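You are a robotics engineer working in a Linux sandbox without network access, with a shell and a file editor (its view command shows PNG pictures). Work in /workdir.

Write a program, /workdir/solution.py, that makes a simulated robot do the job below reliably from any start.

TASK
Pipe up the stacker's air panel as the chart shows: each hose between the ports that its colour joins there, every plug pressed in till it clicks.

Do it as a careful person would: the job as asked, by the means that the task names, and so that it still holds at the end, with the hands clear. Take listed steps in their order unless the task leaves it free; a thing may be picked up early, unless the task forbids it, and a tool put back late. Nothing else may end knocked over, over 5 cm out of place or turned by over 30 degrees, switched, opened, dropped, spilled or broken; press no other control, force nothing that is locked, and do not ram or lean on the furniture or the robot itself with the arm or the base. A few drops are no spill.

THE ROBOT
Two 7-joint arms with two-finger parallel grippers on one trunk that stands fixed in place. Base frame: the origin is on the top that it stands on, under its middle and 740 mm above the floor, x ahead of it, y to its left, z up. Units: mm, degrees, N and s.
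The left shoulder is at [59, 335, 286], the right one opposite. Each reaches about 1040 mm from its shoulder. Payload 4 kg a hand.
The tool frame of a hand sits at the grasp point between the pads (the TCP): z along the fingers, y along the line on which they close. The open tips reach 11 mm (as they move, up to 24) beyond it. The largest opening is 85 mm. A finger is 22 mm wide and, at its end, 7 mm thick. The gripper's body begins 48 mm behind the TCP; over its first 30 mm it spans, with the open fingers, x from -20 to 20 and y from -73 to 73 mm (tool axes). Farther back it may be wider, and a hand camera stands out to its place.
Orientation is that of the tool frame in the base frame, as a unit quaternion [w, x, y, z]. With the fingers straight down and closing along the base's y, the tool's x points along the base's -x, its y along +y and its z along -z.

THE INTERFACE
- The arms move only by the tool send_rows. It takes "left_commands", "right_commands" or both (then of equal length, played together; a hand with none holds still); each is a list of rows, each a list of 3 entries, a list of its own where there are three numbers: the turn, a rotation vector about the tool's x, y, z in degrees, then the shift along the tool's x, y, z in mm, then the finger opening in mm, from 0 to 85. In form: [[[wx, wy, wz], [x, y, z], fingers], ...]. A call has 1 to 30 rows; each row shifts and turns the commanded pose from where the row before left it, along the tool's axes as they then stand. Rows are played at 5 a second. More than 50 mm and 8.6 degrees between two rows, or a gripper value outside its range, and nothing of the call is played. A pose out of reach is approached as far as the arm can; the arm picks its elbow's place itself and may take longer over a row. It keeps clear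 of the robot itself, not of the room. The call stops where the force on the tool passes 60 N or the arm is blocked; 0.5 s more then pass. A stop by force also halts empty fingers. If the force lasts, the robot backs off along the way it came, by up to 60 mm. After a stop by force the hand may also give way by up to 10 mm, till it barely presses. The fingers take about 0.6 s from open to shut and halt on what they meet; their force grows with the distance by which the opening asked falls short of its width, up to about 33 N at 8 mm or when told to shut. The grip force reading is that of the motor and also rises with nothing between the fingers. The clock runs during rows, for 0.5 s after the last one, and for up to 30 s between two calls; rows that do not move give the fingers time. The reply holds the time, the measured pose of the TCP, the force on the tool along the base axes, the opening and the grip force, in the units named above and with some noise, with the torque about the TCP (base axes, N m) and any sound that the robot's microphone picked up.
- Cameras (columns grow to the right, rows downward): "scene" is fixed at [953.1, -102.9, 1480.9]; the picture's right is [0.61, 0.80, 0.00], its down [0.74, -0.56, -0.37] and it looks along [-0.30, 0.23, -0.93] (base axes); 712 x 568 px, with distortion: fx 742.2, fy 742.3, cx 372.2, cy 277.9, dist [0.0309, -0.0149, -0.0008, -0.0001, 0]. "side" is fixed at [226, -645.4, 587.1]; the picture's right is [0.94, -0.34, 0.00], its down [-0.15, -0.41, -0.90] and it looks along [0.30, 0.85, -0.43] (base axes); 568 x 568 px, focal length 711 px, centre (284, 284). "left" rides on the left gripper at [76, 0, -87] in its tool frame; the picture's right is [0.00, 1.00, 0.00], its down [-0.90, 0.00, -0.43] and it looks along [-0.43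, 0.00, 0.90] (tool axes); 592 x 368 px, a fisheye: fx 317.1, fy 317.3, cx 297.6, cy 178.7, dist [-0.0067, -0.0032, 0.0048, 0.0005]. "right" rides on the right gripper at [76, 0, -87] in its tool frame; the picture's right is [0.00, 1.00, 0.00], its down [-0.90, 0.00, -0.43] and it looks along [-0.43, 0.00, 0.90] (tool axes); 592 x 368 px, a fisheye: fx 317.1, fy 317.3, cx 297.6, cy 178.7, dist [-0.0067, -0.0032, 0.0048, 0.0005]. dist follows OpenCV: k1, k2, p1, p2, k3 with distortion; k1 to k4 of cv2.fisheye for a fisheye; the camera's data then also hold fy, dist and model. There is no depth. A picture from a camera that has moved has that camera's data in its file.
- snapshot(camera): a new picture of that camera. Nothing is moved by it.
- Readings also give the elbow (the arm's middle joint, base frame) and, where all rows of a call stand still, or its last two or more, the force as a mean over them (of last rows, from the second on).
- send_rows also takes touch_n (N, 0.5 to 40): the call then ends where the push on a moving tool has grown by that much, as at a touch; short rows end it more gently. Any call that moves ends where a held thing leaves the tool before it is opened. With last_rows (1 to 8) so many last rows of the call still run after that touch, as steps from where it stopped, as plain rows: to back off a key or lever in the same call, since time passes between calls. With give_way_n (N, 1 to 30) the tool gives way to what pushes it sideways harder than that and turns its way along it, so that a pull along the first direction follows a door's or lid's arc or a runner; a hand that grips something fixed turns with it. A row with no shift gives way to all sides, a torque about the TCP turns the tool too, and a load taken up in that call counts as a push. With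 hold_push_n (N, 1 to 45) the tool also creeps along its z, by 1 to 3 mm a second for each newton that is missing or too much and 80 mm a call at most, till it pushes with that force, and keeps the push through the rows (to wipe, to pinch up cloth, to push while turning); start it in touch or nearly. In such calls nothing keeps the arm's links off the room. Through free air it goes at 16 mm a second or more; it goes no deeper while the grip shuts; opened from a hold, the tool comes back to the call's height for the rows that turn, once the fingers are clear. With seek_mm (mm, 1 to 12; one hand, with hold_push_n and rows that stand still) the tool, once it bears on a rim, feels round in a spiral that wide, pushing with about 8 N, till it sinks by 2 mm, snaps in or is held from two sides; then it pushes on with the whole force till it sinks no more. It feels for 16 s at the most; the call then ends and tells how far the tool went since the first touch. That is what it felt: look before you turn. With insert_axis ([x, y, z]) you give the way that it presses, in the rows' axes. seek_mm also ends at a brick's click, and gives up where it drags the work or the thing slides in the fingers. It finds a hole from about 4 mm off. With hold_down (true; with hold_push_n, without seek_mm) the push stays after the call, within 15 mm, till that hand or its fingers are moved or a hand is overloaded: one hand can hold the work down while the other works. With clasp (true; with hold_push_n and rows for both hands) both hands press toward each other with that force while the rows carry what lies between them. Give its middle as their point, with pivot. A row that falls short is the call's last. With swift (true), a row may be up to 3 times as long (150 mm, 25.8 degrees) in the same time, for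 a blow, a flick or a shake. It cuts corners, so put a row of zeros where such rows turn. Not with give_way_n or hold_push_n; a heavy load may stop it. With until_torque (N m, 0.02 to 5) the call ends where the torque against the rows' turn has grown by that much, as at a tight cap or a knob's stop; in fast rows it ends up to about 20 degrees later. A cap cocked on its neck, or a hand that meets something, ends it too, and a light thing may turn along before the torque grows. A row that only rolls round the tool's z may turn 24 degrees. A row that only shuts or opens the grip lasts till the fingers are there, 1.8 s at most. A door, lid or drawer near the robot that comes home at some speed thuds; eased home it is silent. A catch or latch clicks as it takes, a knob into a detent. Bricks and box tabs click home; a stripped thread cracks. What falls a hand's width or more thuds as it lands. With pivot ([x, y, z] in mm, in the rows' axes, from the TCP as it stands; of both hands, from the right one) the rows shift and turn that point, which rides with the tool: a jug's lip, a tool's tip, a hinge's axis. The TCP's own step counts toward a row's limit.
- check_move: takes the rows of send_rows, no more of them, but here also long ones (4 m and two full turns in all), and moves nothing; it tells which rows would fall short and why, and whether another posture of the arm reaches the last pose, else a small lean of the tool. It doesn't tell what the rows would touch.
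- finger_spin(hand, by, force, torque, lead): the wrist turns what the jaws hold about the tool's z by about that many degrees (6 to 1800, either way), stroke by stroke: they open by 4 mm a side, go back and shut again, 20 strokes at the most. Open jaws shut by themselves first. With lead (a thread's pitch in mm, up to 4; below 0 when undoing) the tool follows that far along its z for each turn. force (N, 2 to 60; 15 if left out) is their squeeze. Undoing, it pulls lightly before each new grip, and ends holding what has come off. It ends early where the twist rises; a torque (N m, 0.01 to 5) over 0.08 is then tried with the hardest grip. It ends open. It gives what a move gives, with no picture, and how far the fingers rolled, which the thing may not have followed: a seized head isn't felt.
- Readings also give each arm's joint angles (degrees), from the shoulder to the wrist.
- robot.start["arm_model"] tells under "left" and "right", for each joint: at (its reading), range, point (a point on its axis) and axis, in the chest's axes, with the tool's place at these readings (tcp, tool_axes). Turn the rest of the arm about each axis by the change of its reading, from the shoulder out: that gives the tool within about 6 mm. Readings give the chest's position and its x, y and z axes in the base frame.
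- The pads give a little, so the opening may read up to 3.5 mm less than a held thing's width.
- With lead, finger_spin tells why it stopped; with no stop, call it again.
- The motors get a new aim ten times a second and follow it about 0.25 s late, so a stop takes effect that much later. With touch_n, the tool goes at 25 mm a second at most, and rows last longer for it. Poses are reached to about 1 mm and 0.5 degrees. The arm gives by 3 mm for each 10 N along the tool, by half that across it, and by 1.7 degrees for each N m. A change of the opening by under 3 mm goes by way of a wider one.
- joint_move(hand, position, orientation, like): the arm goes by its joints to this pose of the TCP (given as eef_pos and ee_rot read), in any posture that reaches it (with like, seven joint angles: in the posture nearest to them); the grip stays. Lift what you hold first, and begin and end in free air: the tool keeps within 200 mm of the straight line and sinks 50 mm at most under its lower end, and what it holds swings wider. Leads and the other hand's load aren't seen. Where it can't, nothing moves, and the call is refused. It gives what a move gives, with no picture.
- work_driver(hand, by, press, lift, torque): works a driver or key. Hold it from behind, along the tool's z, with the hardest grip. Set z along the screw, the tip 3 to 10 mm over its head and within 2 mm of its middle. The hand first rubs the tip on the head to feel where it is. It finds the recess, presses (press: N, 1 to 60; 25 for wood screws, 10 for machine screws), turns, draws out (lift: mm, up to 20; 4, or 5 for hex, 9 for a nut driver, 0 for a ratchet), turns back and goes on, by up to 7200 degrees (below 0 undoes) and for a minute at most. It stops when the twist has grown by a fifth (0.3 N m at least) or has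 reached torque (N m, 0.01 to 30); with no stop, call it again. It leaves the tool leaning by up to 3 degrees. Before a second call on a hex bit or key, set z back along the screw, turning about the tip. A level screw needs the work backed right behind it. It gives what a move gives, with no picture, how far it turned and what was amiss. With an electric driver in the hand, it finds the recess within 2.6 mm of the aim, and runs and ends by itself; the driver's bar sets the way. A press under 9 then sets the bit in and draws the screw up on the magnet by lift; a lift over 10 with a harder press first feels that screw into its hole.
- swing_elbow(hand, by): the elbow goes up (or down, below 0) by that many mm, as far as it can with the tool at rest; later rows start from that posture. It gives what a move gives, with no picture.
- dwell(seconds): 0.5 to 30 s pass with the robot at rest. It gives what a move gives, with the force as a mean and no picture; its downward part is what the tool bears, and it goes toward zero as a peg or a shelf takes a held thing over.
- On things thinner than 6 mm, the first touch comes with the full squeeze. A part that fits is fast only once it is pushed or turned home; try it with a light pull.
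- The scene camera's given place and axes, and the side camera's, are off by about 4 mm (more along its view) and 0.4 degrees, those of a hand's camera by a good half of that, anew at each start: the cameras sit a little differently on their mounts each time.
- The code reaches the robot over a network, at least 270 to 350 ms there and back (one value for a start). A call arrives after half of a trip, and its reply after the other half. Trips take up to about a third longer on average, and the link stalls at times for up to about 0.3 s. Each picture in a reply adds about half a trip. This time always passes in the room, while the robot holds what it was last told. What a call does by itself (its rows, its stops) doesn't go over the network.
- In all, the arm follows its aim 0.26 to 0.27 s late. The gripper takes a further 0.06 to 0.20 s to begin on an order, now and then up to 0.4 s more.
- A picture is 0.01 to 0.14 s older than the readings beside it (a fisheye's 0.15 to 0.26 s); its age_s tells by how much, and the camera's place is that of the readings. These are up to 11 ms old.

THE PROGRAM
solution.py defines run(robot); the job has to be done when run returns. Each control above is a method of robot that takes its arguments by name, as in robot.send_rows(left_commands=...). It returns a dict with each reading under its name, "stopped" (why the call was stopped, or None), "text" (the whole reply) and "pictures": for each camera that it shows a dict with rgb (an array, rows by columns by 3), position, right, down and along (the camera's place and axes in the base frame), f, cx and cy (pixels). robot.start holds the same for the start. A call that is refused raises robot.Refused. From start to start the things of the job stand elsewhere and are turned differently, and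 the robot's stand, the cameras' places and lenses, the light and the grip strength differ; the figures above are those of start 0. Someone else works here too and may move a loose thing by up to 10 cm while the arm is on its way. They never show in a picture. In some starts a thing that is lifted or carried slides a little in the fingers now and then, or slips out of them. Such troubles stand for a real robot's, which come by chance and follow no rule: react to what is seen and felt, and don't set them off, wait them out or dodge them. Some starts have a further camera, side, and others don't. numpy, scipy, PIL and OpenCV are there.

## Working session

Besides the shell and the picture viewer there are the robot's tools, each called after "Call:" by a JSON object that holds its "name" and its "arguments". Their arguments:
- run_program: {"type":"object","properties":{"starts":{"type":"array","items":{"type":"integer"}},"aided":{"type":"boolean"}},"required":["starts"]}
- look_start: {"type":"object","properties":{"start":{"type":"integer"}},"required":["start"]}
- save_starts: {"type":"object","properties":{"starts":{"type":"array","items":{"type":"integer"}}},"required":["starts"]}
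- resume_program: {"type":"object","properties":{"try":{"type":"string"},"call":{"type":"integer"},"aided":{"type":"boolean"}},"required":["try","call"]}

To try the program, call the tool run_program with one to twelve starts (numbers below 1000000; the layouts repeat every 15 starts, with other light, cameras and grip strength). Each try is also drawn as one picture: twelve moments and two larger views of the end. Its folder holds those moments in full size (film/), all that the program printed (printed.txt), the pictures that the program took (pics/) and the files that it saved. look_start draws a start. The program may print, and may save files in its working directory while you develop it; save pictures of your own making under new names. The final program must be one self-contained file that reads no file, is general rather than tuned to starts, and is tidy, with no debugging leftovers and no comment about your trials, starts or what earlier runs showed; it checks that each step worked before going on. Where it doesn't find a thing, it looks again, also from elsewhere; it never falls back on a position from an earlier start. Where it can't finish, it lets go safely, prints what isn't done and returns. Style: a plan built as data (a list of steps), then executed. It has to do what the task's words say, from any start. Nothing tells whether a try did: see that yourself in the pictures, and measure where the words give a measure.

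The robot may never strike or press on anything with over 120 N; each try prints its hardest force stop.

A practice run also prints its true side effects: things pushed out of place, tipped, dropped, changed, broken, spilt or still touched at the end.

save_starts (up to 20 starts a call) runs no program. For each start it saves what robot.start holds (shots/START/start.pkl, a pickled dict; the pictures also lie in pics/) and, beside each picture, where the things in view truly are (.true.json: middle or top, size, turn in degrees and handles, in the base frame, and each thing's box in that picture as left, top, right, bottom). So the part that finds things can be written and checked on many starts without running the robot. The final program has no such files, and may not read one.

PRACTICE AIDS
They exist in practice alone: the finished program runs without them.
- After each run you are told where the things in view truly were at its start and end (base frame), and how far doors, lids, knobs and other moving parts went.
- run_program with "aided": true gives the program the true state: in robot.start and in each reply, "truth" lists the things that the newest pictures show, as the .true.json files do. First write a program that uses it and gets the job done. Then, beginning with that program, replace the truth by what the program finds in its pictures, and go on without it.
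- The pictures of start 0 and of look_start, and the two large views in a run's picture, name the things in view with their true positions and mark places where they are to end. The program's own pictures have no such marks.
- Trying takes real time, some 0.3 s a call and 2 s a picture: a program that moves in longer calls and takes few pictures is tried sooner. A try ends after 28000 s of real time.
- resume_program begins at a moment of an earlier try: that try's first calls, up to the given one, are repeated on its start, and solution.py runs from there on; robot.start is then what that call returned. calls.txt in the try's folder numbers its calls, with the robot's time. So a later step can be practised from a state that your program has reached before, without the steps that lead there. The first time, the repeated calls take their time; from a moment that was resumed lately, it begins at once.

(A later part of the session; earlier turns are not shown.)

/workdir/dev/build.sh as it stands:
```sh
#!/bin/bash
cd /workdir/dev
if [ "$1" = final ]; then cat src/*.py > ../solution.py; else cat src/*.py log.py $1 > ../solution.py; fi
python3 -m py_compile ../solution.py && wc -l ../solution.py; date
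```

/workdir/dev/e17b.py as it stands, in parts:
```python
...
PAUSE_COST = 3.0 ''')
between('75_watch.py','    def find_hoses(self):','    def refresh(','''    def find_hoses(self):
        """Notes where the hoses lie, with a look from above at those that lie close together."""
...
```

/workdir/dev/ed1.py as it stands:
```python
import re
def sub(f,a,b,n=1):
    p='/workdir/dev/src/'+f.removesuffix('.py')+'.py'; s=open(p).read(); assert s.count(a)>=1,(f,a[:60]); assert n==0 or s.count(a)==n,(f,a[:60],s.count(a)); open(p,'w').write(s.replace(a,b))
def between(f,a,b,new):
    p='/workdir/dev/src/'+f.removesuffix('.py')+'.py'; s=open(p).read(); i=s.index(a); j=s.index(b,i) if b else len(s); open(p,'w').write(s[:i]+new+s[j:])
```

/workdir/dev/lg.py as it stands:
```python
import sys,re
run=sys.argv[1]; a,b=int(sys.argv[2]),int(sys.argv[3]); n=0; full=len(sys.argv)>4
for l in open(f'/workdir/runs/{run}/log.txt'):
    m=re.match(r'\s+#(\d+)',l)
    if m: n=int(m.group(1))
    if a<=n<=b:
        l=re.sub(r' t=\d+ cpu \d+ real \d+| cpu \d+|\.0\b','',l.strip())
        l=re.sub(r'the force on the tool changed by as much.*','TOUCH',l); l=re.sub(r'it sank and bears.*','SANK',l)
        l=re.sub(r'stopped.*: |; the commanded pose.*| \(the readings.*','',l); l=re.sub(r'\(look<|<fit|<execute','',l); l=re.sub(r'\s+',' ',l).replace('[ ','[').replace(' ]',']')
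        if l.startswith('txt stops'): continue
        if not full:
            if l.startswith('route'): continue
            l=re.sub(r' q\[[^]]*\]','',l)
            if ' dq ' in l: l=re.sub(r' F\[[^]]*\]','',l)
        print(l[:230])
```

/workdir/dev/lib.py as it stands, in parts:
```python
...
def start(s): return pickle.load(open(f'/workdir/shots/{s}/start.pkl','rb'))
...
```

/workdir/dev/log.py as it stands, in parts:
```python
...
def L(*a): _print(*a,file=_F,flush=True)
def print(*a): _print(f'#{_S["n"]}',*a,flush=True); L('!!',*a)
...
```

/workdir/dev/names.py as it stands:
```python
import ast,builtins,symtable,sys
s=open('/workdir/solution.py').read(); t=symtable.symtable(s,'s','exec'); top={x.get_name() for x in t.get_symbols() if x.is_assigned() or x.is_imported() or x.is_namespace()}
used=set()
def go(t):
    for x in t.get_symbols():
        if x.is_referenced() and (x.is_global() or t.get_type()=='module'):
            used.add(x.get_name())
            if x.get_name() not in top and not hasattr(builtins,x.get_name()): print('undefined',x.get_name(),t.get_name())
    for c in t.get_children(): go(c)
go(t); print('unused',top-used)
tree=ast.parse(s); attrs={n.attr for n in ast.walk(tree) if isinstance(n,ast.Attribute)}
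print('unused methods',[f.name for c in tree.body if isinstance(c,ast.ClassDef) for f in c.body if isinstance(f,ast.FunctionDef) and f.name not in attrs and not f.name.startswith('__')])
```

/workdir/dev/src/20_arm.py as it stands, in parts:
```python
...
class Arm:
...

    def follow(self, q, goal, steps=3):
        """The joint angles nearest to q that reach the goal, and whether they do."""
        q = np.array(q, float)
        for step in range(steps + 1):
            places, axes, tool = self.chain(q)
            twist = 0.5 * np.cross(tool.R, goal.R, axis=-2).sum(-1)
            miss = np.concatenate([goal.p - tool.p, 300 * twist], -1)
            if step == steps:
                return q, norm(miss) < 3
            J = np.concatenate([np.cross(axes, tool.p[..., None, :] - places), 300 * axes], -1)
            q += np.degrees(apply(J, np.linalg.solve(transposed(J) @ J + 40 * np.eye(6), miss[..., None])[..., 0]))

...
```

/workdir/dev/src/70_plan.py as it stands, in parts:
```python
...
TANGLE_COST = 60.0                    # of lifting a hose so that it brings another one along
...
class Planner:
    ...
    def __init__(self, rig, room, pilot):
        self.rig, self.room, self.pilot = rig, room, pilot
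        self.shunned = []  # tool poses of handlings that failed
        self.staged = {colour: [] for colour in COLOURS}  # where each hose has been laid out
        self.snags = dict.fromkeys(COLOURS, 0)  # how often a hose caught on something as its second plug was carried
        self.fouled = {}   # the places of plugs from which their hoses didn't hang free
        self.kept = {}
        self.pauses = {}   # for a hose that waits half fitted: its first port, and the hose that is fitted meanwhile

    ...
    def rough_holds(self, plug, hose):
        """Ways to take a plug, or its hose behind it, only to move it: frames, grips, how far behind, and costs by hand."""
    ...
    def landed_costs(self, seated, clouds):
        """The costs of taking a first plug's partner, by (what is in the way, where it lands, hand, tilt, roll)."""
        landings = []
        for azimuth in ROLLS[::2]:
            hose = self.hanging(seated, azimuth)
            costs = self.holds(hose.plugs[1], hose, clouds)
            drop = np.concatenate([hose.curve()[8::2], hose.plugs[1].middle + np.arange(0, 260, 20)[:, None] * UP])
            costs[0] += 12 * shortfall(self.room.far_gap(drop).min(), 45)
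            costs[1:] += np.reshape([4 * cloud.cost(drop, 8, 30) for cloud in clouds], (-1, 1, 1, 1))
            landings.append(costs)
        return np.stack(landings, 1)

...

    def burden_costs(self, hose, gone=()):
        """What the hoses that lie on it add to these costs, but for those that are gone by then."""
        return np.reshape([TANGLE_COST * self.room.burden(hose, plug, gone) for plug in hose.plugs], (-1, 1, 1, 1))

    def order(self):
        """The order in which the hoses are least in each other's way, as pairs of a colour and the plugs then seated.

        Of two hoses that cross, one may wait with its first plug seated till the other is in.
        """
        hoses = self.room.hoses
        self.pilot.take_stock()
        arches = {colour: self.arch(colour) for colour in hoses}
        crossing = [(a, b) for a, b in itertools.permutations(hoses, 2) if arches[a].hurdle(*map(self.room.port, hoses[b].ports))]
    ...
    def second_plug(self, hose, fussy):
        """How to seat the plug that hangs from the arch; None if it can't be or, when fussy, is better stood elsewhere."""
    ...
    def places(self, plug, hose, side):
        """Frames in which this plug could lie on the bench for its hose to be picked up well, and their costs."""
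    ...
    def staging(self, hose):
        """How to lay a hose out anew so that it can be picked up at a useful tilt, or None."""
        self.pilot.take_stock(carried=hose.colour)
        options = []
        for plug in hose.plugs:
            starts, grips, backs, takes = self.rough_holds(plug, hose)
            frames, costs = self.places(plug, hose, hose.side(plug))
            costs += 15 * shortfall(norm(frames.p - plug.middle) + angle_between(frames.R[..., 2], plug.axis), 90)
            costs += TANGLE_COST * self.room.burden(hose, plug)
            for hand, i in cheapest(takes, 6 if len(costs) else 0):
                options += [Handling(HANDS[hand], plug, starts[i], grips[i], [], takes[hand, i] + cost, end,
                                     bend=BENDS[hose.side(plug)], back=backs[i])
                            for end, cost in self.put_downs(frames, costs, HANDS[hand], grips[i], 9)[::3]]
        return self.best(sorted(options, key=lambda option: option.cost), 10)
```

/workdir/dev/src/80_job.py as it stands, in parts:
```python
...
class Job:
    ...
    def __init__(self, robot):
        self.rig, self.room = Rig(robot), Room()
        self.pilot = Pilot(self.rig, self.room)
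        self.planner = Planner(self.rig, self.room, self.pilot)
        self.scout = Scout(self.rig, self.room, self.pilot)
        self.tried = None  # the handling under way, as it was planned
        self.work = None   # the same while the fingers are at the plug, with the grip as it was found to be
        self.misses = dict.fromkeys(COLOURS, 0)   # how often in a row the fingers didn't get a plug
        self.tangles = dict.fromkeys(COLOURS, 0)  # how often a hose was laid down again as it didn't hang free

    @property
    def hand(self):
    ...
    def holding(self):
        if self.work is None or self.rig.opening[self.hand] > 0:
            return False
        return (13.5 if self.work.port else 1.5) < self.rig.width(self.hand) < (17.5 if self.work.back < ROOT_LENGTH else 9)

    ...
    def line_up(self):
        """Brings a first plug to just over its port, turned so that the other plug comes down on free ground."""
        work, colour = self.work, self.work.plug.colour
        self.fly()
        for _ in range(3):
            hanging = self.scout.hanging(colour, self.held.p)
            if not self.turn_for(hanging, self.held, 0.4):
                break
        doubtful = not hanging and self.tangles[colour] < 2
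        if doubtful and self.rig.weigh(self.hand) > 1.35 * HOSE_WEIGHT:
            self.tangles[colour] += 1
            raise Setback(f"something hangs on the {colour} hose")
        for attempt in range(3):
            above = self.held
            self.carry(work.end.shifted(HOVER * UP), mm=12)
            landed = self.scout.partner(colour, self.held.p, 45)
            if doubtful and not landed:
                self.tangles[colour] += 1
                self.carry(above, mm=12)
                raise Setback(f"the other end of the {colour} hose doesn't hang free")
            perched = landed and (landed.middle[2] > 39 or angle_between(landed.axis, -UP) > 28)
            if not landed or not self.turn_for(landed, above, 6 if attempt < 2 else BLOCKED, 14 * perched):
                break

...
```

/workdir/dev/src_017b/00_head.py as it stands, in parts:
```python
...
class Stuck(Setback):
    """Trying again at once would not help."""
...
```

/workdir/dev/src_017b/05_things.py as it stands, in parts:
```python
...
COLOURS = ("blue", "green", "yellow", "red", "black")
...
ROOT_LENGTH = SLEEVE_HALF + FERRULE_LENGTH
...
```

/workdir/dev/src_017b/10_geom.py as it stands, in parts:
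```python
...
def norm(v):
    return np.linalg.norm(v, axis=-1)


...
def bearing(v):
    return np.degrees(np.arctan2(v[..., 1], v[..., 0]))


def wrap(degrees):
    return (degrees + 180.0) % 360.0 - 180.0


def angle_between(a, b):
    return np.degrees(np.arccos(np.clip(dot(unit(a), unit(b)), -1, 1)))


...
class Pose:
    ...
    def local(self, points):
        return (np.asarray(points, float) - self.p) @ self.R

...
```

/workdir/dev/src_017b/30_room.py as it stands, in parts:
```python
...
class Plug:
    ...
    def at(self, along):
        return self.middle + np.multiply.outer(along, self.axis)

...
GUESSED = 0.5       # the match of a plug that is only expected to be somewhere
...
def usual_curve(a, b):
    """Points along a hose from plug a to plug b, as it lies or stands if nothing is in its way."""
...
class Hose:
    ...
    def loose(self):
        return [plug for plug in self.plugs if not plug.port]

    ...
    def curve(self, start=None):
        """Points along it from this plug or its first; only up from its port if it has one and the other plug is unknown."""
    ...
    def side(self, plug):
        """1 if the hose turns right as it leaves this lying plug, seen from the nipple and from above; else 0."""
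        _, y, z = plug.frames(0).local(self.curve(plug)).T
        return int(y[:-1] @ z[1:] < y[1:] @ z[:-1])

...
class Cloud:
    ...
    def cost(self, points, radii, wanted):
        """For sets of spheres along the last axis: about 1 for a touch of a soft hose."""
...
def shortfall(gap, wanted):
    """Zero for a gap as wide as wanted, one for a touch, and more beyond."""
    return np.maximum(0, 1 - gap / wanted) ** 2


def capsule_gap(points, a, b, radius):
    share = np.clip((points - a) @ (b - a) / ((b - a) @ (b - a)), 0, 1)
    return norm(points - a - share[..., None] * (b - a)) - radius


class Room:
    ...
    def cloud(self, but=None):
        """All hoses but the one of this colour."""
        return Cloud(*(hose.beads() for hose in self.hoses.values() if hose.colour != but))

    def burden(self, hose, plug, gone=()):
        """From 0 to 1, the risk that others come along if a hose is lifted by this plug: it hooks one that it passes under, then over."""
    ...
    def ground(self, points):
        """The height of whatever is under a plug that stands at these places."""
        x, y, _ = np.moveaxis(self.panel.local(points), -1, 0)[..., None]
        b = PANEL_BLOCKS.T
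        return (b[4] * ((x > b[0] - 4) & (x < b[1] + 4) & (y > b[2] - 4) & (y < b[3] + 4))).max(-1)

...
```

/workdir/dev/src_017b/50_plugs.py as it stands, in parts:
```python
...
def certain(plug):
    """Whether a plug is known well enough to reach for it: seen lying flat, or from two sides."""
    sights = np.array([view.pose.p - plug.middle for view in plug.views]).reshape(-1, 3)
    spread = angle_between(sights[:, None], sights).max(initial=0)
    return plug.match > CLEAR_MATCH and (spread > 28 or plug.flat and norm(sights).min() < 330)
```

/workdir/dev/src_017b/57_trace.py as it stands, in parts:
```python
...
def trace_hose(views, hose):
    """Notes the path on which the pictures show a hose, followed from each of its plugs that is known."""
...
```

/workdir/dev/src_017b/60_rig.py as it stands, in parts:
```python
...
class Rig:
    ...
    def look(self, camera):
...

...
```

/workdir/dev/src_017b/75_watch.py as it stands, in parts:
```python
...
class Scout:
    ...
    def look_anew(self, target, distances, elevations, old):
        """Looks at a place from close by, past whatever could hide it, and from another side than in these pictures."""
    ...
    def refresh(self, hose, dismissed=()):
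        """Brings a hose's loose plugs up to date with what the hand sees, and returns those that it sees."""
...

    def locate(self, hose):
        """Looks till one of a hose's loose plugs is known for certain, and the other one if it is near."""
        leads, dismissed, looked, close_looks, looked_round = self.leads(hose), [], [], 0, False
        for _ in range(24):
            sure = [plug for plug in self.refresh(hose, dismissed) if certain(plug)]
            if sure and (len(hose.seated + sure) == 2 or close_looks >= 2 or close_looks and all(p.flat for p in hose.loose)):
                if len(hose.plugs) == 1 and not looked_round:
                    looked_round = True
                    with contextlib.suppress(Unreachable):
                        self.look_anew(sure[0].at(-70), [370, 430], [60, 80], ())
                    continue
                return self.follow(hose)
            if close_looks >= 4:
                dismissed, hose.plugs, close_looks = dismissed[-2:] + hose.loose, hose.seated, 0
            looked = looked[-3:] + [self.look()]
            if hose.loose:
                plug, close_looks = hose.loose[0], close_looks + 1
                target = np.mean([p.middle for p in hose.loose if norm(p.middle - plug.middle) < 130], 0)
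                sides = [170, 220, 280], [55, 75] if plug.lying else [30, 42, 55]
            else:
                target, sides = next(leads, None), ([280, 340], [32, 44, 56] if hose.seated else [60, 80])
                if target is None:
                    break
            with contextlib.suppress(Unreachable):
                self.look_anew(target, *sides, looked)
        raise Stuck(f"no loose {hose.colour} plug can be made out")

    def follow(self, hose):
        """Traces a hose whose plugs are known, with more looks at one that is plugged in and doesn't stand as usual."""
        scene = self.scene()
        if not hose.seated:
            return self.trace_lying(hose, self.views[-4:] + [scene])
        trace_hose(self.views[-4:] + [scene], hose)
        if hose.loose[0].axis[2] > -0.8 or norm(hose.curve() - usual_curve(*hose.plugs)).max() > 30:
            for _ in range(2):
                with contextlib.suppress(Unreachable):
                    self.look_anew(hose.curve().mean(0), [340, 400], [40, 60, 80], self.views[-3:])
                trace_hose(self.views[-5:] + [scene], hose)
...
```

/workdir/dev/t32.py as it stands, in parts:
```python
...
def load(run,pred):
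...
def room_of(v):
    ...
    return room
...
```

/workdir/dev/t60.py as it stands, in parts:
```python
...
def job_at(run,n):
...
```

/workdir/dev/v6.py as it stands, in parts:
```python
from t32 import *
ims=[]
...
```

```bash
cd /workdir/dev; cat > e19.py <<'E'
from ed1 import *
sub('80_job','< (17.5 if self.work.back < ROOT_LENGTH else 9)','< 17.5')
sub('70_plan','''        self.snags = dict.fromkeys(COLOURS, 0)  # how often a hose caught on something as its second plug was carried
        self.fouled = {}   # the places of plugs from which their hoses didn't hang free
''','''        self.tangles = dict.fromkeys(COLOURS, 0)  # how often a hose was laid down again as it didn't hang free
        self.snags = dict.fromkeys(COLOURS, 0)    # how often in a row it caught as its second plug was carried
''')
sub('80_job','''        self.misses = dict.fromkeys(COLOURS, 0)   # how often in a row the fingers didn't get a plug
        self.tangles = dict.fromkeys(COLOURS, 0)  # how often a hose was laid down again as it didn't hang free
''','''        self.misses = dict.fromkeys(COLOURS, 0)  # how often in a row the fingers didn't get a plug
''')
sub('80_job','self.tangles[','self.planner.tangles[',0)
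between('70_plan','    def burden_costs(','    def order(','''    def burden_costs(self, hose, gone=()):
        """By plug, what the risk of a tangle adds to these costs: with hoses that aren't gone by then, or as it has tangled before."""
        last = self.staged[hose.colour][-1:] if self.tangles[hose.colour] else []
        risks = [self.room.burden(hose, plug, gone) + 0.5 * any(norm(plug.middle - place) < 25 for place in last) for plug in hose.plugs]
        return TANGLE_COST * np.reshape(risks, (-1, 1, 1, 1))

''')
sub('70_plan','''        for plug in hose.plugs:
            starts, grips, backs, takes = self.rough_holds(plug, hose)
            frames, costs = self.places(plug, hose, hose.side(plug))
            costs += 15 * shortfall(norm(frames.p - plug.middle) + angle_between(frames.R[..., 2], plug.axis), 90)
            costs += TANGLE_COST * self.room.burden(hose, plug)
''','''        for plug, burden in zip(hose.plugs, self.burden_costs(hose).ravel()):
            starts, grips, backs, takes = self.rough_holds(plug, hose)
            frames, costs = self.places(plug, hose, hose.side(plug))
            costs += 15 * shortfall(norm(frames.p - plug.middle) + angle_between(frames.R[..., 2], plug.axis), 90) + burden
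''')
between('75_watch','    def locate(','    def follow(','''    def locate(self, hose):
        """Looks till one of a hose's loose plugs is known for certain, and the other one if it is near.

        A plug that hangs from an arch may be half hidden from all sides; then its clearest sighting has to do.
        """
        leads, sightings, dismissed, looked, close_looks, looked_round = self.leads(hose), [], [], [], 0, False
        for _ in range(24):
            sightings += (seen := self.refresh(hose, dismissed))
            sure = [plug for plug in seen if certain(plug)]
            if sure and (len(hose.seated + sure) == 2 or close_looks >= 2 or close_looks and all(p.flat for p in hose.loose)):
                if len(hose.plugs) == 1 and not looked_round:
                    looked_round = True
                    with contextlib.suppress(Unreachable):
                        self.look_anew(sure[0].at(-70), [370, 430], [60, 80], ())
                    continue
                return self.follow(hose)
            if close_looks >= 4:
                dismissed, hose.plugs, close_looks = dismissed[-2:] + hose.loose, hose.seated, 0
            looked = looked[-3:] + [self.look()]
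            if hose.loose:
                plug, close_looks = hose.loose[0], close_looks + 1
                target = np.mean([p.middle for p in hose.loose if norm(p.middle - plug.middle) < 130], 0)
                sides = [170, 220, 280], [55, 75] if plug.lying else [30, 42, 55]
            else:
                target, sides = next(leads, None), ([280, 340], [32, 44, 56] if hose.seated else [60, 80])
                if target is None:
                    break
            with contextlib.suppress(Unreachable):
                self.look_anew(target, *sides, looked)
        likely = [plug for plug in sightings for anchor in hose.seated if plug.match > GUESSED
                  and norm((plug.middle - anchor.middle)[:2]) > 30 and plug.middle[2] - self.room.ground(plug.middle) < 35]
        if not likely:
            raise Stuck(f"no loose {hose.colour} plug can be made out")
        hose.plugs = hose.seated + [max(likely, key=lambda plug: plug.match)]
        self.follow(hose)

''')
E
python3 e19.py; python3 names.py; ./build.sh; grep -n "second_plug" ../runs/017_start101/log.txt | head -5; python3 lg.py 017_start101 160 200 | grep -v "r rows 0\|^miss\|^in-hand" | cut -c1-200 | head -60; cat t32.py | head -40
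```

```text
unused {'traceback'}
unused methods []
3054 ../solution.py
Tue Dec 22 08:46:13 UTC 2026
290:second_plug red left cost 4.1 tilt 55 plug [115.9  79.4  34.7] x-from -180 -> C from 165 bend None top 115 0deg
350:second_plug black left cost 35.0 tilt 65 plug [110.5  45.8  35.7] x-from 30 -> UP from 90 bend None top 221 0deg
392:second_plug black left cost 35.0 tilt 55 plug [113.   41.9  34. ] x-from 45 -> UP from 60 bend None top 221 0deg
434:second_plug black left cost 41.4 tilt 55 plug [113.2  41.9  35.1] x-from 45 -> UP from 60 bend None top 221 0deg
488:second_plug black left cost 45.5 tilt 75 plug [112.9  41.8  35.2] x-from 30 -> UP from 120 bend None top 221 0deg
#160 l rows 7 touch=12 p[635.8 476.1 71.3] F[0.2 0.2 0.4] w32.3
#161 l rows 6 touch=6 p[639. 482.4 49.6] F[0.2 0.5 -0.6] w32.3
#162 l rows 1 p[638.8 482.5 49.7] F[-0.1 0.1 0.2] w16.1
#163 l rows 2 p[638.6 483. 65.1] F[-0.3 -0.4 -0.4] w16.1
#164 l rows 22 touch=9 p[642. 379.3 100.4] F[-0.8 -0.1 0.1] w16.1
#165 look left <lambda><g) true [([653, 386, 81], 125, 1), ([583, 527, 69], 132, 1)]
seat tool z [642. 380. 77.7]
#166 l rows 2 touch=8 p[642.2 379.5 93.1] F[0. -0.7 -0.4] w16.1
#167 l rows 7 touch=5 p[642.7 380.3 84.8] F[0.7 0.7 -3.8] w16.1 TOUCH
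#168 l rows 4 hold_=16 p[642.6 380.3 81.2] F[-6.2 -1.6 11.8] w16.1
#169 l rows 4 hold_=22 p[642.6 379.8 77.2] F[-5.9 -1.5 18.4] w16.1 snap
#170 l rows 4 hold_=2 p[642.8 379.7 77.3] F[1.3 0.9 3.1] w16.1
#171 l rows 1 p[639.7 380. 74.5] F[0.3 0.1 0.8] w32.3
#172 l rows 7 touch=7 p[605. 359.3 131.5] F[-0.1 -0.8 -0.6] w32.3
#173 look left press_in<seat_second) true [([654, 386, 59], 126, 1), ([583, 527, 69], 132, 1)]
#174 look scene (scene<seat_second) true [([654, 386, 59], 126, 1), ([583, 527, 69], 132, 1)]
== fit black 2
refresh
#175 l dq 1 p[605.2 360.1 241.] w32.3
#176 l dq 1 p[855.6 459.7 399.9] w32.3
#177 l dq 2 p[630.8 599. 263.5] w32.3
#178 l dq 2 p[642.2 604.1 153.4] w32.3
#179 look left look_at<look_anew) true [([685, 418, 59], 80, 1), ([668, 465, 32], 96, 7)]
refresh [667.1 464.9 34.6] ax[10 -6 -99] m0.57 v2 err[-0.8 -0.2 1.2] tilt 7/7
#180 l dq 2 p[532.9 497.8 330.5] w32.3
#181 l dq 1 p[533.3 497.6 149.9] w32.3
#182 look left look_at<look_anew) true [([685, 418, 59], 80, 1), ([668, 465, 32], 96, 7)]
refresh [667.1 465.1 35.7] ax[11 -4 -99] m0.79 v3 err[-0.8 0. 2.2] tilt 6/7
#183 look scene (scene<follow<locate) true [([685, 418, 59], 80, 1), ([668, 465, 32], 96, 7)]
second_plug black left cost 35 tilt 65 plug [110.5 45.8 35.7] x-from 30 -> UP from 90 bend None top 221 0deg
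#184 l dq 1 p[505.4 408.3 280.1] w32.3
#185 l dq 2 p[768.8 596.8 363.2] w32.3
#186 l dq 1 p[679.2 532.6 90.6] w32.3
#187 look left refresh<g) true [([685, 418, 59], 80, 1), ([668, 465, 32], 96, 7)]
refresh [667. 465. 35.7] ax[11 -4 -99] m0.98 v4 err[-0.9 -0.1 2.3] tilt 7/7
#188 l rows 6 touch=12 p[671.5 494.1 64.3] F[0.2 0.1 -1.] w32.3
#189 l rows 6 touch=6 p[667.8 477.3 54.7] F[0.6 2.9 1.9] w32.3
#190 l rows 1 p[668. 476.4 54.] F[1.4 1.4 2.6] w15.9
#191 l rows 2 p[666.4 476.1 67.7] F[0.8 -0.4 0.4] w15.9
#192 l rows 30 touch=9 p[583.1 532.8 239.4] F[2.8 -1.1 -10.] w15.9 TOUCH
!! fit the black hose: carrying the black plug failed: TOUCH
#193 l rows 23 p[666.2 476.4 80.5] F[0.4 1.4 0.2] w15.9
#194 l rows 7 touch=5 p[668. 475.9 52.7] F[0.5 1. 0.9] w15.9
#195 l rows 1 p[668.2 476.4 54.5] F[1.1 0.9 1.8] w31.6
#196 l rows 7 touch=7 p[679.6 533.7 91.6] F[0.4 0. 0.4] w31.6
== fit black 2
#197 look left refresh<g) true [([685, 418, 59], 80, 0), ([673, 465, 32], 96, 11)]
refresh
#198 l dq 1 p[619.7 563.8 304.] w31.6
#199 l dq 0 p[597.8 569.4 224.8] w31.6
#200 look left look_at<look_anew) true [([685, 418, 59], 80, 0), ([673, 464, 32], 94, 8)]
refresh [671.5 464.1 34.] ax[7 -9 -99] m0.66 v2 err[-1.4 0. 0.5] tilt 6/8
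from lib import *
def load(run,pred):
    mounts={h:Mount([2.5]*3+[.3]*3) for h in HANDS}; mounts['scene']=Mount([6]*3+[.5]*3); out=[]
    with open(f'/workdir/runs/{run}/log.pkl','rb') as f:
        while True:
            try: d=pickle.load(f)
            except EOFError: break
            if not pred(d) and d['n']>14: continue
            d['pic']['rgb']=cv2.imdecode(d['pic']['rgb'],-1)
            c=d['cam']; n=d['now']
            hand=(Pose(np.array(n[c+'_eef_pos']),q2R(n[c+'_ee_rot'])),n[c+'_grip_width']) if c in HANDS else ()
            v=View(d['pic'],mounts[c],*hand); v.raw=d['pic']['rgb']; v.n=d['n']; v.cam=c; v.who=d['who']; v.truth=d['truth']; v.now=n; v.state=d['state']; v.run=run
            mounts[c].learn(d['err'])
            if pred(d): out.append(v)
    return out
def room_of(v):
    room=Room(); s=v.state; room.panel=Pose(*s['panel']); room.chart=s['chart'] and Pose(*s['chart'])
    for c,ps in s['hoses'].items(): room.hoses[c].plugs=[Plug(c,m,a,k,p) for m,a,k,p in ps]
    return room
RUNS=[os.path.basename(r) for r in sorted(glob.glob('/workdir/runs/012_*'))]
if __name__=='__main__':
  ims=[]
  for run in RUNS:
    out=[]
    for v in load(run,lambda d:d['who'].startswith('look<hanging')):
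        room=room_of(v); col=v.state['col']; held=(v.tool*Pose(*v.state['grip']).inverse()).p
        t=[t for t in v.truth if t['name']==col+' hose plug' and norm(t['centre']-held)>20]
        def allowed(points):
            away = points - held
            return (norm(away[:, :2]) < 150) & (away[:, 2] < -70) & (away[:, 2] > -200)
        P=spot(v,col,room,allowed); p=P[0] if P else None
        if not t: out.append(f'{v.n} no truth'); continue
        rel=t[0]['centre']-held; px=v.project(np.array(t[0]['centre'],float))
        out.append(f"{v.n}:{col[:3]} r{norm(rel[:2]):.0f} z{rel[2]:.0f} "+(f"m{p.match:.1f} daz{wrap(bearing(p.middle-held)-bearing(rel)):.0f} e{norm(p.middle-t[0]['centre']):.0f}" if p else 'NONE'))
        if p is None or p.match<.4 or norm(p.middle-t[0]['centre'])>25:
            im=v.raw.copy(); cv2.circle(im,tuple(int(x) for x in px),22,(255,0,255),1); ims.append(cv2.putText(im,f"{run[-2:]} {v.n} {col}",(4,14),0,.5,(255,0,255),1))
    print(run[-2:],' | '.join(out))
  save('m1',cv2.resize(mont(ims[:16],4),None,fx=.8,fy=.8)); print(len(ims))
```

```bash
cd /workdir/dev; export OMP_NUM_THREADS=1 OPENBLAS_NUM_THREADS=1; python3 - <<'E'
from ed1 import *
sub('70_plan','[4 * cloud.cost(drop, 8, 30) for cloud in clouds]','[10 * cloud.cost(drop, 8, 30) for cloud in clouds]')
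E
./build.sh; cat lib.py | head -20; cat > t71.py <<'E'
from t60 import *
import time
def state(run,n,col):
    j,v=job_at(run,n); V=load(run,lambda d:d['n']<=n)
    room=j.room
    # traces as the run had them
    for c,h in room.hoses.items():
        if len(h.seated)==2:
            k=[i for i,x in enumerate(V) if x.state['col']==c and 'scene<seat_second' in x.who]
            if k: trace_hose(V[k[-1]-1:k[-1]+1],h)
    trace_hose(V[-5:],room.hoses[col])
    return j,v
if __name__=='__main__':
  for run,n,col,sn in [('017_start100',273,'green',0),('017_start100',273,'green',1),('017_start101',183,'black',0),('017_start101',183,'black',1),('017_start101',183,'black',2)]:
    j,v=state(run,n,col); P=j.planner; P.snags[col]=sn; h=j.room.hoses[col]; t=time.time(); o=P.second_plug(h,False); L=j.room.panel.local
    print(run,sn,f'{time.time()-t:.1f}s cost {o.cost:.1f}', 'from',round(float(wrap(bearing(o.start.R[:,0])-45))), [L(w.p).round().astype(int).tolist() for w in [o.start]+o.way])
    if sn==0: print('  curve',L(h.curve()[::4]).round().astype(int).tolist())
E
python3 t71.py
```

```text
3054 ../solution.py
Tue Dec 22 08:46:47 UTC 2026
import glob, pickle, json, time, sys, os
_src=''.join(open(f).read() for f in sorted(glob.glob('/workdir/dev/src/*.py')))
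open('/tmp/_all.py','w').write(_src)
exec(compile(_src,'/tmp/_all.py','exec'))
np.set_printoptions(precision=2, suppress=True, linewidth=170)
from mont import mont
def start(s): return pickle.load(open(f'/workdir/shots/{s}/start.pkl','rb'))
def truth(s,cam='scene'): return json.load(open(f'/workdir/shots/{s}/pics/000_{cam}.true.json'))['things']
def save(name,im): cv2.imwrite('/workdir/dev/'+name+'.png',np.clip(im,0,255).astype(np.uint8)[...,::-1])
def q2R(q): return Rotation.from_quat([q[1],q[2],q[3],q[0]]).as_matrix()
def readlog(run):
    out=[]
    with open(f'/workdir/runs/{run}/log.pkl','rb') as f:
        while True:
            try: d=pickle.load(f)
            except EOFError: break
            d['pic']['rgb']=cv2.imdecode(d['pic']['rgb'],-1); out.append(d)
    return out
def views(run,err=None):
    mounts={h:Mount([2.5]*3+[.3]*3) for h in HANDS}; mounts['scene']=Mount([6]*3+[.5]*3); mounts['side']=Mount([6]*3+[.5]*3)
017_start100 0 10.9s cost 17.3 from -165 [[-82, 65, 34], [-82, 65, 100], [-111, 73, 100], [-111, 73, 204], [-109, 86, 240], [-104, 100, 240], [-98, 113, 240], [-89, 126, 240], [-78, 139, 240], [-65, 150, 204], [-65, 150, 96]]
  curve [[-45, 0, 84], [-45, 0, 115], [-43, 13, 144], [-41, 31, 171], [-48, 45, 198], [-61, 59, 224], [-79, 73, 238], [-90, 79, 209], [-88, 77, 176], [-84, 76, 144], [-83, 72, 112], [-82, 68, 80]]
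017_start100 1 30.2s cost 72.2 from -150 [[-82, 65, 34], [-82, 65, 100], [-262, 65, 100], [-262, 65, 133], [-224, 94, 205], [-186, 112, 241], [-151, 125, 241], [-121, 135, 241], [-93, 144, 205], [-65, 150, 133], [-65, 150, 96]]
017_start101 0 8.8s cost 34.2 from 30 [[111, 46, 36], [111, 46, 100], [131, 24, 100], [131, 24, 131], [138, 49, 202], [135, 77, 237], [119, 106, 237], [91, 131, 237], [52, 147, 202], [5, 150, 131], [5, 150, 96]]
  curve [[90, 0, 84], [93, 0, 116], [87, 0, 148], [77, 12, 176], [76, 31, 203], [81, 55, 223], [95, 83, 229], [103, 96, 201], [107, 87, 171], [106, 69, 144], [107, 56, 113], [111, 50, 82]]
017_start101 1 4.9s cost 40.0 from 30 [[111, 46, 36], [111, 46, 100], [162, 218, 100], [162, 218, 130], [127, 204, 200], [98, 189, 236], [73, 175, 236], [50, 165, 236], [28, 158, 200], [5, 150, 130], [5, 150, 96]]
017_start101 2 5.9s cost 38.6 from 30 [[111, 46, 36], [111, 46, 100], [162, 218, 100], [162, 218, 130], [127, 204, 200], [98, 189, 236], [73, 175, 236], [50, 165, 236], [28, 158, 200], [5, 150, 130], [5, 150, 96]]
```

```bash
cd /workdir/dev; export OMP_NUM_THREADS=1 OPENBLAS_NUM_THREADS=1; cat > t72.py <<'E'
from t60 import *
for run in sorted(sum([[os.path.basename(r) for r in glob.glob(f'/workdir/runs/{k}_*')] for k in sys.argv[1:]],[])):
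    if not os.path.exists(f'/workdir/runs/{run}/log.pkl'): continue
    V=load(run,lambda d:d['state']['col']=='black' and sum(bool(p[3]) for p in d['state']['hoses']['black'])==1 and not any(p[3] for p in d['state']['hoses']['red']))
    k=[i for i,x in enumerate(V) if 'scene<follow' in x.who]
    if not k: print(run,'-'); continue
    i=k[0]; v=V[i]; room=room_of(v); h=room.hoses['black']; trace_hose(V[max(0,i-4):i+1],h); c=room.panel.local(h.curve())
    d=capsule_gap(c*[1,1,0],np.array([45.,0,0]),np.array([95.,150,0]),0)
    print(run,v.n,f"yaw {bearing(room.panel.R[:,0]):.0f} plug {room.panel.local(h.loose[0].middle).round()} min {d.min():.0f} dev {norm(h.curve()-usual_curve(*h.plugs)).max():.0f} apex {c[c[:,2].argmax()].round()}")
E
timeout 550 python3 t72.py 016 017
```

```text
016_start75 71 yaw 45 plug [162.  23.  26.] min 43 dev 11 apex [177.  16. 233.]
016_start76 58 yaw 45 plug [164.  28.  26.] min 43 dev 23 apex [183.  15. 227.]
016_start77 229 yaw 90 plug [158.   8.  27.] min 41 dev 27 apex [179.  35. 227.]
016_start78 217 yaw 90 plug [126.  68.  35.] min 35 dev 19 apex [113.  81. 238.]
016_start79 79 yaw 45 plug [ 41. -63.  26.] min 34 dev 13 apex [ 35. -66. 234.]
016_start80 67 yaw 45 plug [155.  33.  26.] min 38 dev 30 apex [169.  71. 221.]
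016_start82 -
016_start83 67 yaw 45 plug [158.  18.  26.] min 39 dev 30 apex [163.  50. 224.]
016_start85 85 yaw 45 plug [169.  -4.  26.] min 43 dev 13 apex [167. -17. 234.]
016_start86 66 yaw 45 plug [155.  17.  26.] min 42 dev 9 apex [176.  30. 232.]
016_start87 58 yaw 45 plug [164.  19.  26.] min 42 dev 10 apex [173.  23. 234.]
016_start89 246 yaw 90 plug [144.  56.  34.] min 43 dev 28 apex [128.  50. 246.]
017_start100 63 yaw 45 plug [161.  17.  26.] min 43 dev 20 apex [176.  19. 224.]
017_start101 80 yaw 45 plug [158.  39.  26.] min 41 dev 11 apex [160.  52. 231.]
017_start103 189 yaw 90 plug [160.  36.  26.] min 38 dev 25 apex [172.  23. 231.]
017_start104 233 yaw 90 plug [122.  59.  34.] min 37 dev 12 apex [136.  82. 236.]
017_start119 364 yaw 90 plug [156.  30.  26.] min 42 dev 18 apex [185.  49. 226.]
017_start90 78 yaw 45 plug [155.  13.  26.] min 41 dev 29 apex [165.  26. 221.]
017_start92 232 yaw 90 plug [156.  11.  27.] min 40 dev 12 apex [190.  20. 227.]
017_start93 257 yaw 90 plug [158.  29.  26.] min 39 dev 15 apex [173.  42. 230.]
017_start95 74 yaw 45 plug [155.  44.  26.] min 43 dev 18 apex [166.  40. 233.]
017_start96 74 yaw 45 plug [160.  26.  26.] min 43 dev 23 apex [174.  18. 231.]
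017_start97 63 yaw 45 plug [144.  50.  34.] min 43 dev 18 apex [149.  75. 235.]
017_start98 78 yaw 45 plug [ 33. -40.  35.] min 34 dev 20 apex [ 36. -42. 237.]
```

```bash
cd /workdir/dev; export OMP_NUM_THREADS=1 OPENBLAS_NUM_THREADS=1; python3 lg.py 017_start101 52 159 | grep -v "r rows 0\|^miss\|^in-hand\|^refresh" | cut -c1-170 | awk 'NR<200' | grep -n "look\|turn\|_plug\|staging\|!!\|partner" | cut -c1-175 | head -70
```

```text
1:#52 look left partner<g) true [([685, 418, 429], 3, 1), ([768, 411, 312], 0, 10)]
2:partner [770.4 410.7 313.6] ax[-19 -2 -98] m0.72 v1 az -5 true rel [83.3 -6.9 -119.6] az -5
3:turn True D from -140 bend -170 finish 10.2
8:#58 look left partner<g) true [([685, 418, 279], 105, 1), ([672, 501, 161], 103, 10)]
9:partner [671.1 502.3 163.9] ax[6 -16 -99] m0.73 v1 az 99 true rel [-12.8 83. -120.4] az 99
10:#60 look left partner<g) true [([685, 418, 279], 105, 1), ([672, 501, 161], 103, 10)]
11:partner [671.1 502.4 163.9] ax[6 -16 -99] m0.75 v1 az 99 true rel [-12.8 83. -120.4] az 99
12:turn True D from -165 bend -166 finish 5.7
15:#64 look left partner<g) true [([685, 418, 280], 80, 1), ([708, 499, 162], 78, 10)]
16:partner [708.8 501.8 163.2] ax[-3 -22 -98] m0.71 v1 az 74 true rel [23.5 80.9 -120.3] az 74
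17:#66 look left partner<g) true [([685, 418, 280], 80, 1), ([708, 499, 162], 78, 10)]
18:partner [708.6 501.4 163.5] ax[-3 -21 -98] m0.72 v1 az 74 true rel [23.5 80.9 -120.3] az 74
19:turn False D from -165 bend -166 finish 5.7
21:#68 look left partner<g) true [([685, 419, 82], 80, 1), ([705, 493, 24], 78, 8)]
22:partner [707.2 499.2 23.4] ax[1 -11 -99] m0.48 v1 az 74 true rel [20.7 74.2 -60.3] az 74
23:turn False D from -165 bend -166 finish 5.7
32:#76 look left press_in<seat_first) true [([685, 418, 59], 80, 1), ([705, 493, 24], 78, 8)]
35:#79 look left look_at<look_anew) true [([685, 418, 59], 80, 1), ([705, 493, 24], 78, 8)]
36:#80 look scene (scene<follow<locate) true [([685, 418, 59], 80, 1), ([705, 493, 24], 78, 8)]
40:#83 look left look_at<look_anew) true [([837, 531, 8], 166, 90), ([791, 543, 8], 166, 90)]
41:#84 look scene (scene<follow<locate) true [([837, 531, 8], 166, 90), ([791, 543, 8], 166, 90)]
42:first_plug None
43:staging red left cost 23.6 tilt -45 plug [279.6 -25.9 8.3] x-from 124 grip [17.4 0. 6.8] back 0 top [0. 0. 258.5] -> [-208.3 -90.1 8.] dir -180
47:#88 look left refresh<g) true [([837, 531, 8], 166, 90), ([791, 543, 8], 166, 90)]
57:#98 look left refresh<g) true [([533, 136, 9], 166, 85), ([466, 176, 26], -176, 58)]
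62:!! fit the red hose: the left arm was the force on the tool passed its limit at 65 N
64:#103 look left refresh<g) true [([533, 136, 9], 165, 86), ([466, 175, 26], -177, 59)]
66:#105 look left look_at<look_anew) true [([533, 136, 9], 165, 86), ([466, 175, 26], -177, 59)]
67:#106 look scene (scene<follow<locate) true [([533, 136, 9], 165, 86), ([466, 175, 26], -177, 59)]
68:first_plug red left cost 12.2 tilt 45 plug [-234.7 -16.5 28.5] x-from -180 -> DOWN from 120 bend 102 top 157 0deg
72:#110 look left refresh<g) true [([533, 136, 9], 165, 86), ([466, 175, 26], -177, 59)]
83:#122 look left partner<g) true [([671, 491, 172], 148, 8), ([584, 528, 289], 140, 1)]
84:partner [668.6 491.5 176.2] ax[-2 10 -99] m0.60 v1 az -23 true rel [88.1 -37.1 -120.1] az -23
85:#124 look left partner<g) true [([671, 491, 172], 148, 8), ([584, 528, 289], 140, 1)]
86:partner [669.9 491.1 175.3] ax[-3 10 -99] m0.62 v1 az -23 true rel [88.1 -37.1 -120.1] az -23
87:turn True DOWN from 115 bend 172 finish 5.4
90:#128 look left partner<g) true [([676, 486, 250], 141, 8), ([584, 528, 368], 136, 1)]
91:partner [673.1 485.7 254.2] ax[-2 15 -99] m0.69 v1 az -25 true rel [93.5 -42.6 -120.5] az -25
92:#130 look left partner<g) true [([676, 486, 250], 141, 8), ([584, 528, 368], 136, 1)]
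93:partner [673.4 485.6 254.] ax[-1 15 -99] m0.70 v1 az -25 true rel [93.5 -42.6 -120.5] az -25
94:turn True DOWN from 110 bend 175 finish 5.1
97:#134 look left partner<g) true [([676, 486, 250], 141, 8), ([584, 528, 369], 131, 0)]
98:partner [670.1 487.2 256.] ax[-1 13 -99] m0.70 v1 az -25 true rel [92.7 -42.5 -121.7] az -25
99:#136 look left partner<g) true [([676, 486, 250], 141, 8), ([584, 528, 369], 131, 0)]
100:partner [669.6 487.4 256.3] ax[0 12 -99] m0.67 v1 az -25 true rel [92.7 -42.5 -121.7] az -25
101:turn False DOWN from 110 bend 180 finish 6.7
103:#138 look left partner<g) true [([649, 492, 32], 140, 12), ([584, 528, 93], 130, 1)]
104:partner None true rel [65.5 -36.6 -63.5] az -29
113:#146 look left press_in<seat_first) true [([648, 493, 32], 141, 8), ([583, 527, 69], 132, 1)]
119:#152 look left look_at<look_anew) true [([648, 493, 32], 141, 8), ([583, 527, 69], 132, 1)]
122:#155 look left look_at<look_anew) true [([648, 493, 32], 141, 8), ([583, 527, 69], 132, 1)]
123:#156 look scene (scene<follow<locate) true [([648, 493, 32], 141, 8), ([583, 527, 69], 132, 1)]
124:second_plug red left cost 4.1 tilt 55 plug [115.9 79.4 34.7] x-from -180 -> C from 165 bend None top 115 0deg
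127:#159 look left refresh<g) true [([648, 493, 32], 141, 8), ([583, 527, 69], 132, 1)]
```

```bash
cd /workdir/dev; export OMP_NUM_THREADS=1 OPENBLAS_NUM_THREADS=1; python3 v6.py 101:106,124,136,138,146,152,155,156,173; python3 lg.py 017_start101 111 137 f | grep  " l dq\| l rows" | cut -c1-150
```

```text
#111 l rows 6 touch=12 p[464.9 175.5 72.2] q[-16 50 -48 99 -152 -53 -86] F[1.2 0.2 0.2] w31.8
#112 l rows 6 touch=6 p[469.1 180. 52.1] q[-16 52 -47 100 -150 -50 -86] F[-0.2 0.2 0.5] w31.8
#113 l rows 1 p[469.2 180. 52.] q[-16 52 -47 100 -150 -50 -86] F[-0.1 -0.1 -0.1] w15.4
#114 l rows 12 p[454.5 163.7 172.1] q[37 34 -23 112 -118 -69 -144] F[0.5 0.1 -0.4] w15.4
#115 l dq 1 p[548.9 295.6 219.7] q[30 21 4 117 -116 -41 -104] F[0.1 -0.2 -1.4] w15.4
#118 l dq 2 p[650. 354.9 259.1] q[14 20 10 113 -101 -13 -96] F[0.8 -0.9 0.7] w15.4
#119 l dq 3 p[670.5 434.1 295.3] q[-2 19 17 110 -84 15 -91] F[0.1 -0.8 -0.4] w15.4
#120 l dq 2 p[565.5 532.8 307.5] q[-21 18 27 105 -63 53 -82] F[-0.6 -0.3 -0.6] w15.4
#125 l rows 1 p[565.7 532.5 307.2] q[-21 18 27 105 -63 53 -82] F[-0. -0.3 -0.4] w15.4
#126 l dq 1 p[565.6 534.8 386.] q[-20 16 30 92 -55 66 -92] F[-0.1 -0.5 -1.] w15.4
#131 l rows 1 p[565.9 534.2 386.6] q[-20 16 30 92 -55 66 -92] F[0.1 0.3 -0.3] w15.4
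#132 l dq 1 p[567. 536.1 387.1] q[-23 18 30 88 -56 72 -88] F[-0.3 -0.2 -0.3] w15.4
#137 l rows 24 p[567.2 536.2 111.] q[-30 42 21 110 -86 54 -41] F[-1.1 -0.2 0.2] w15.4
```

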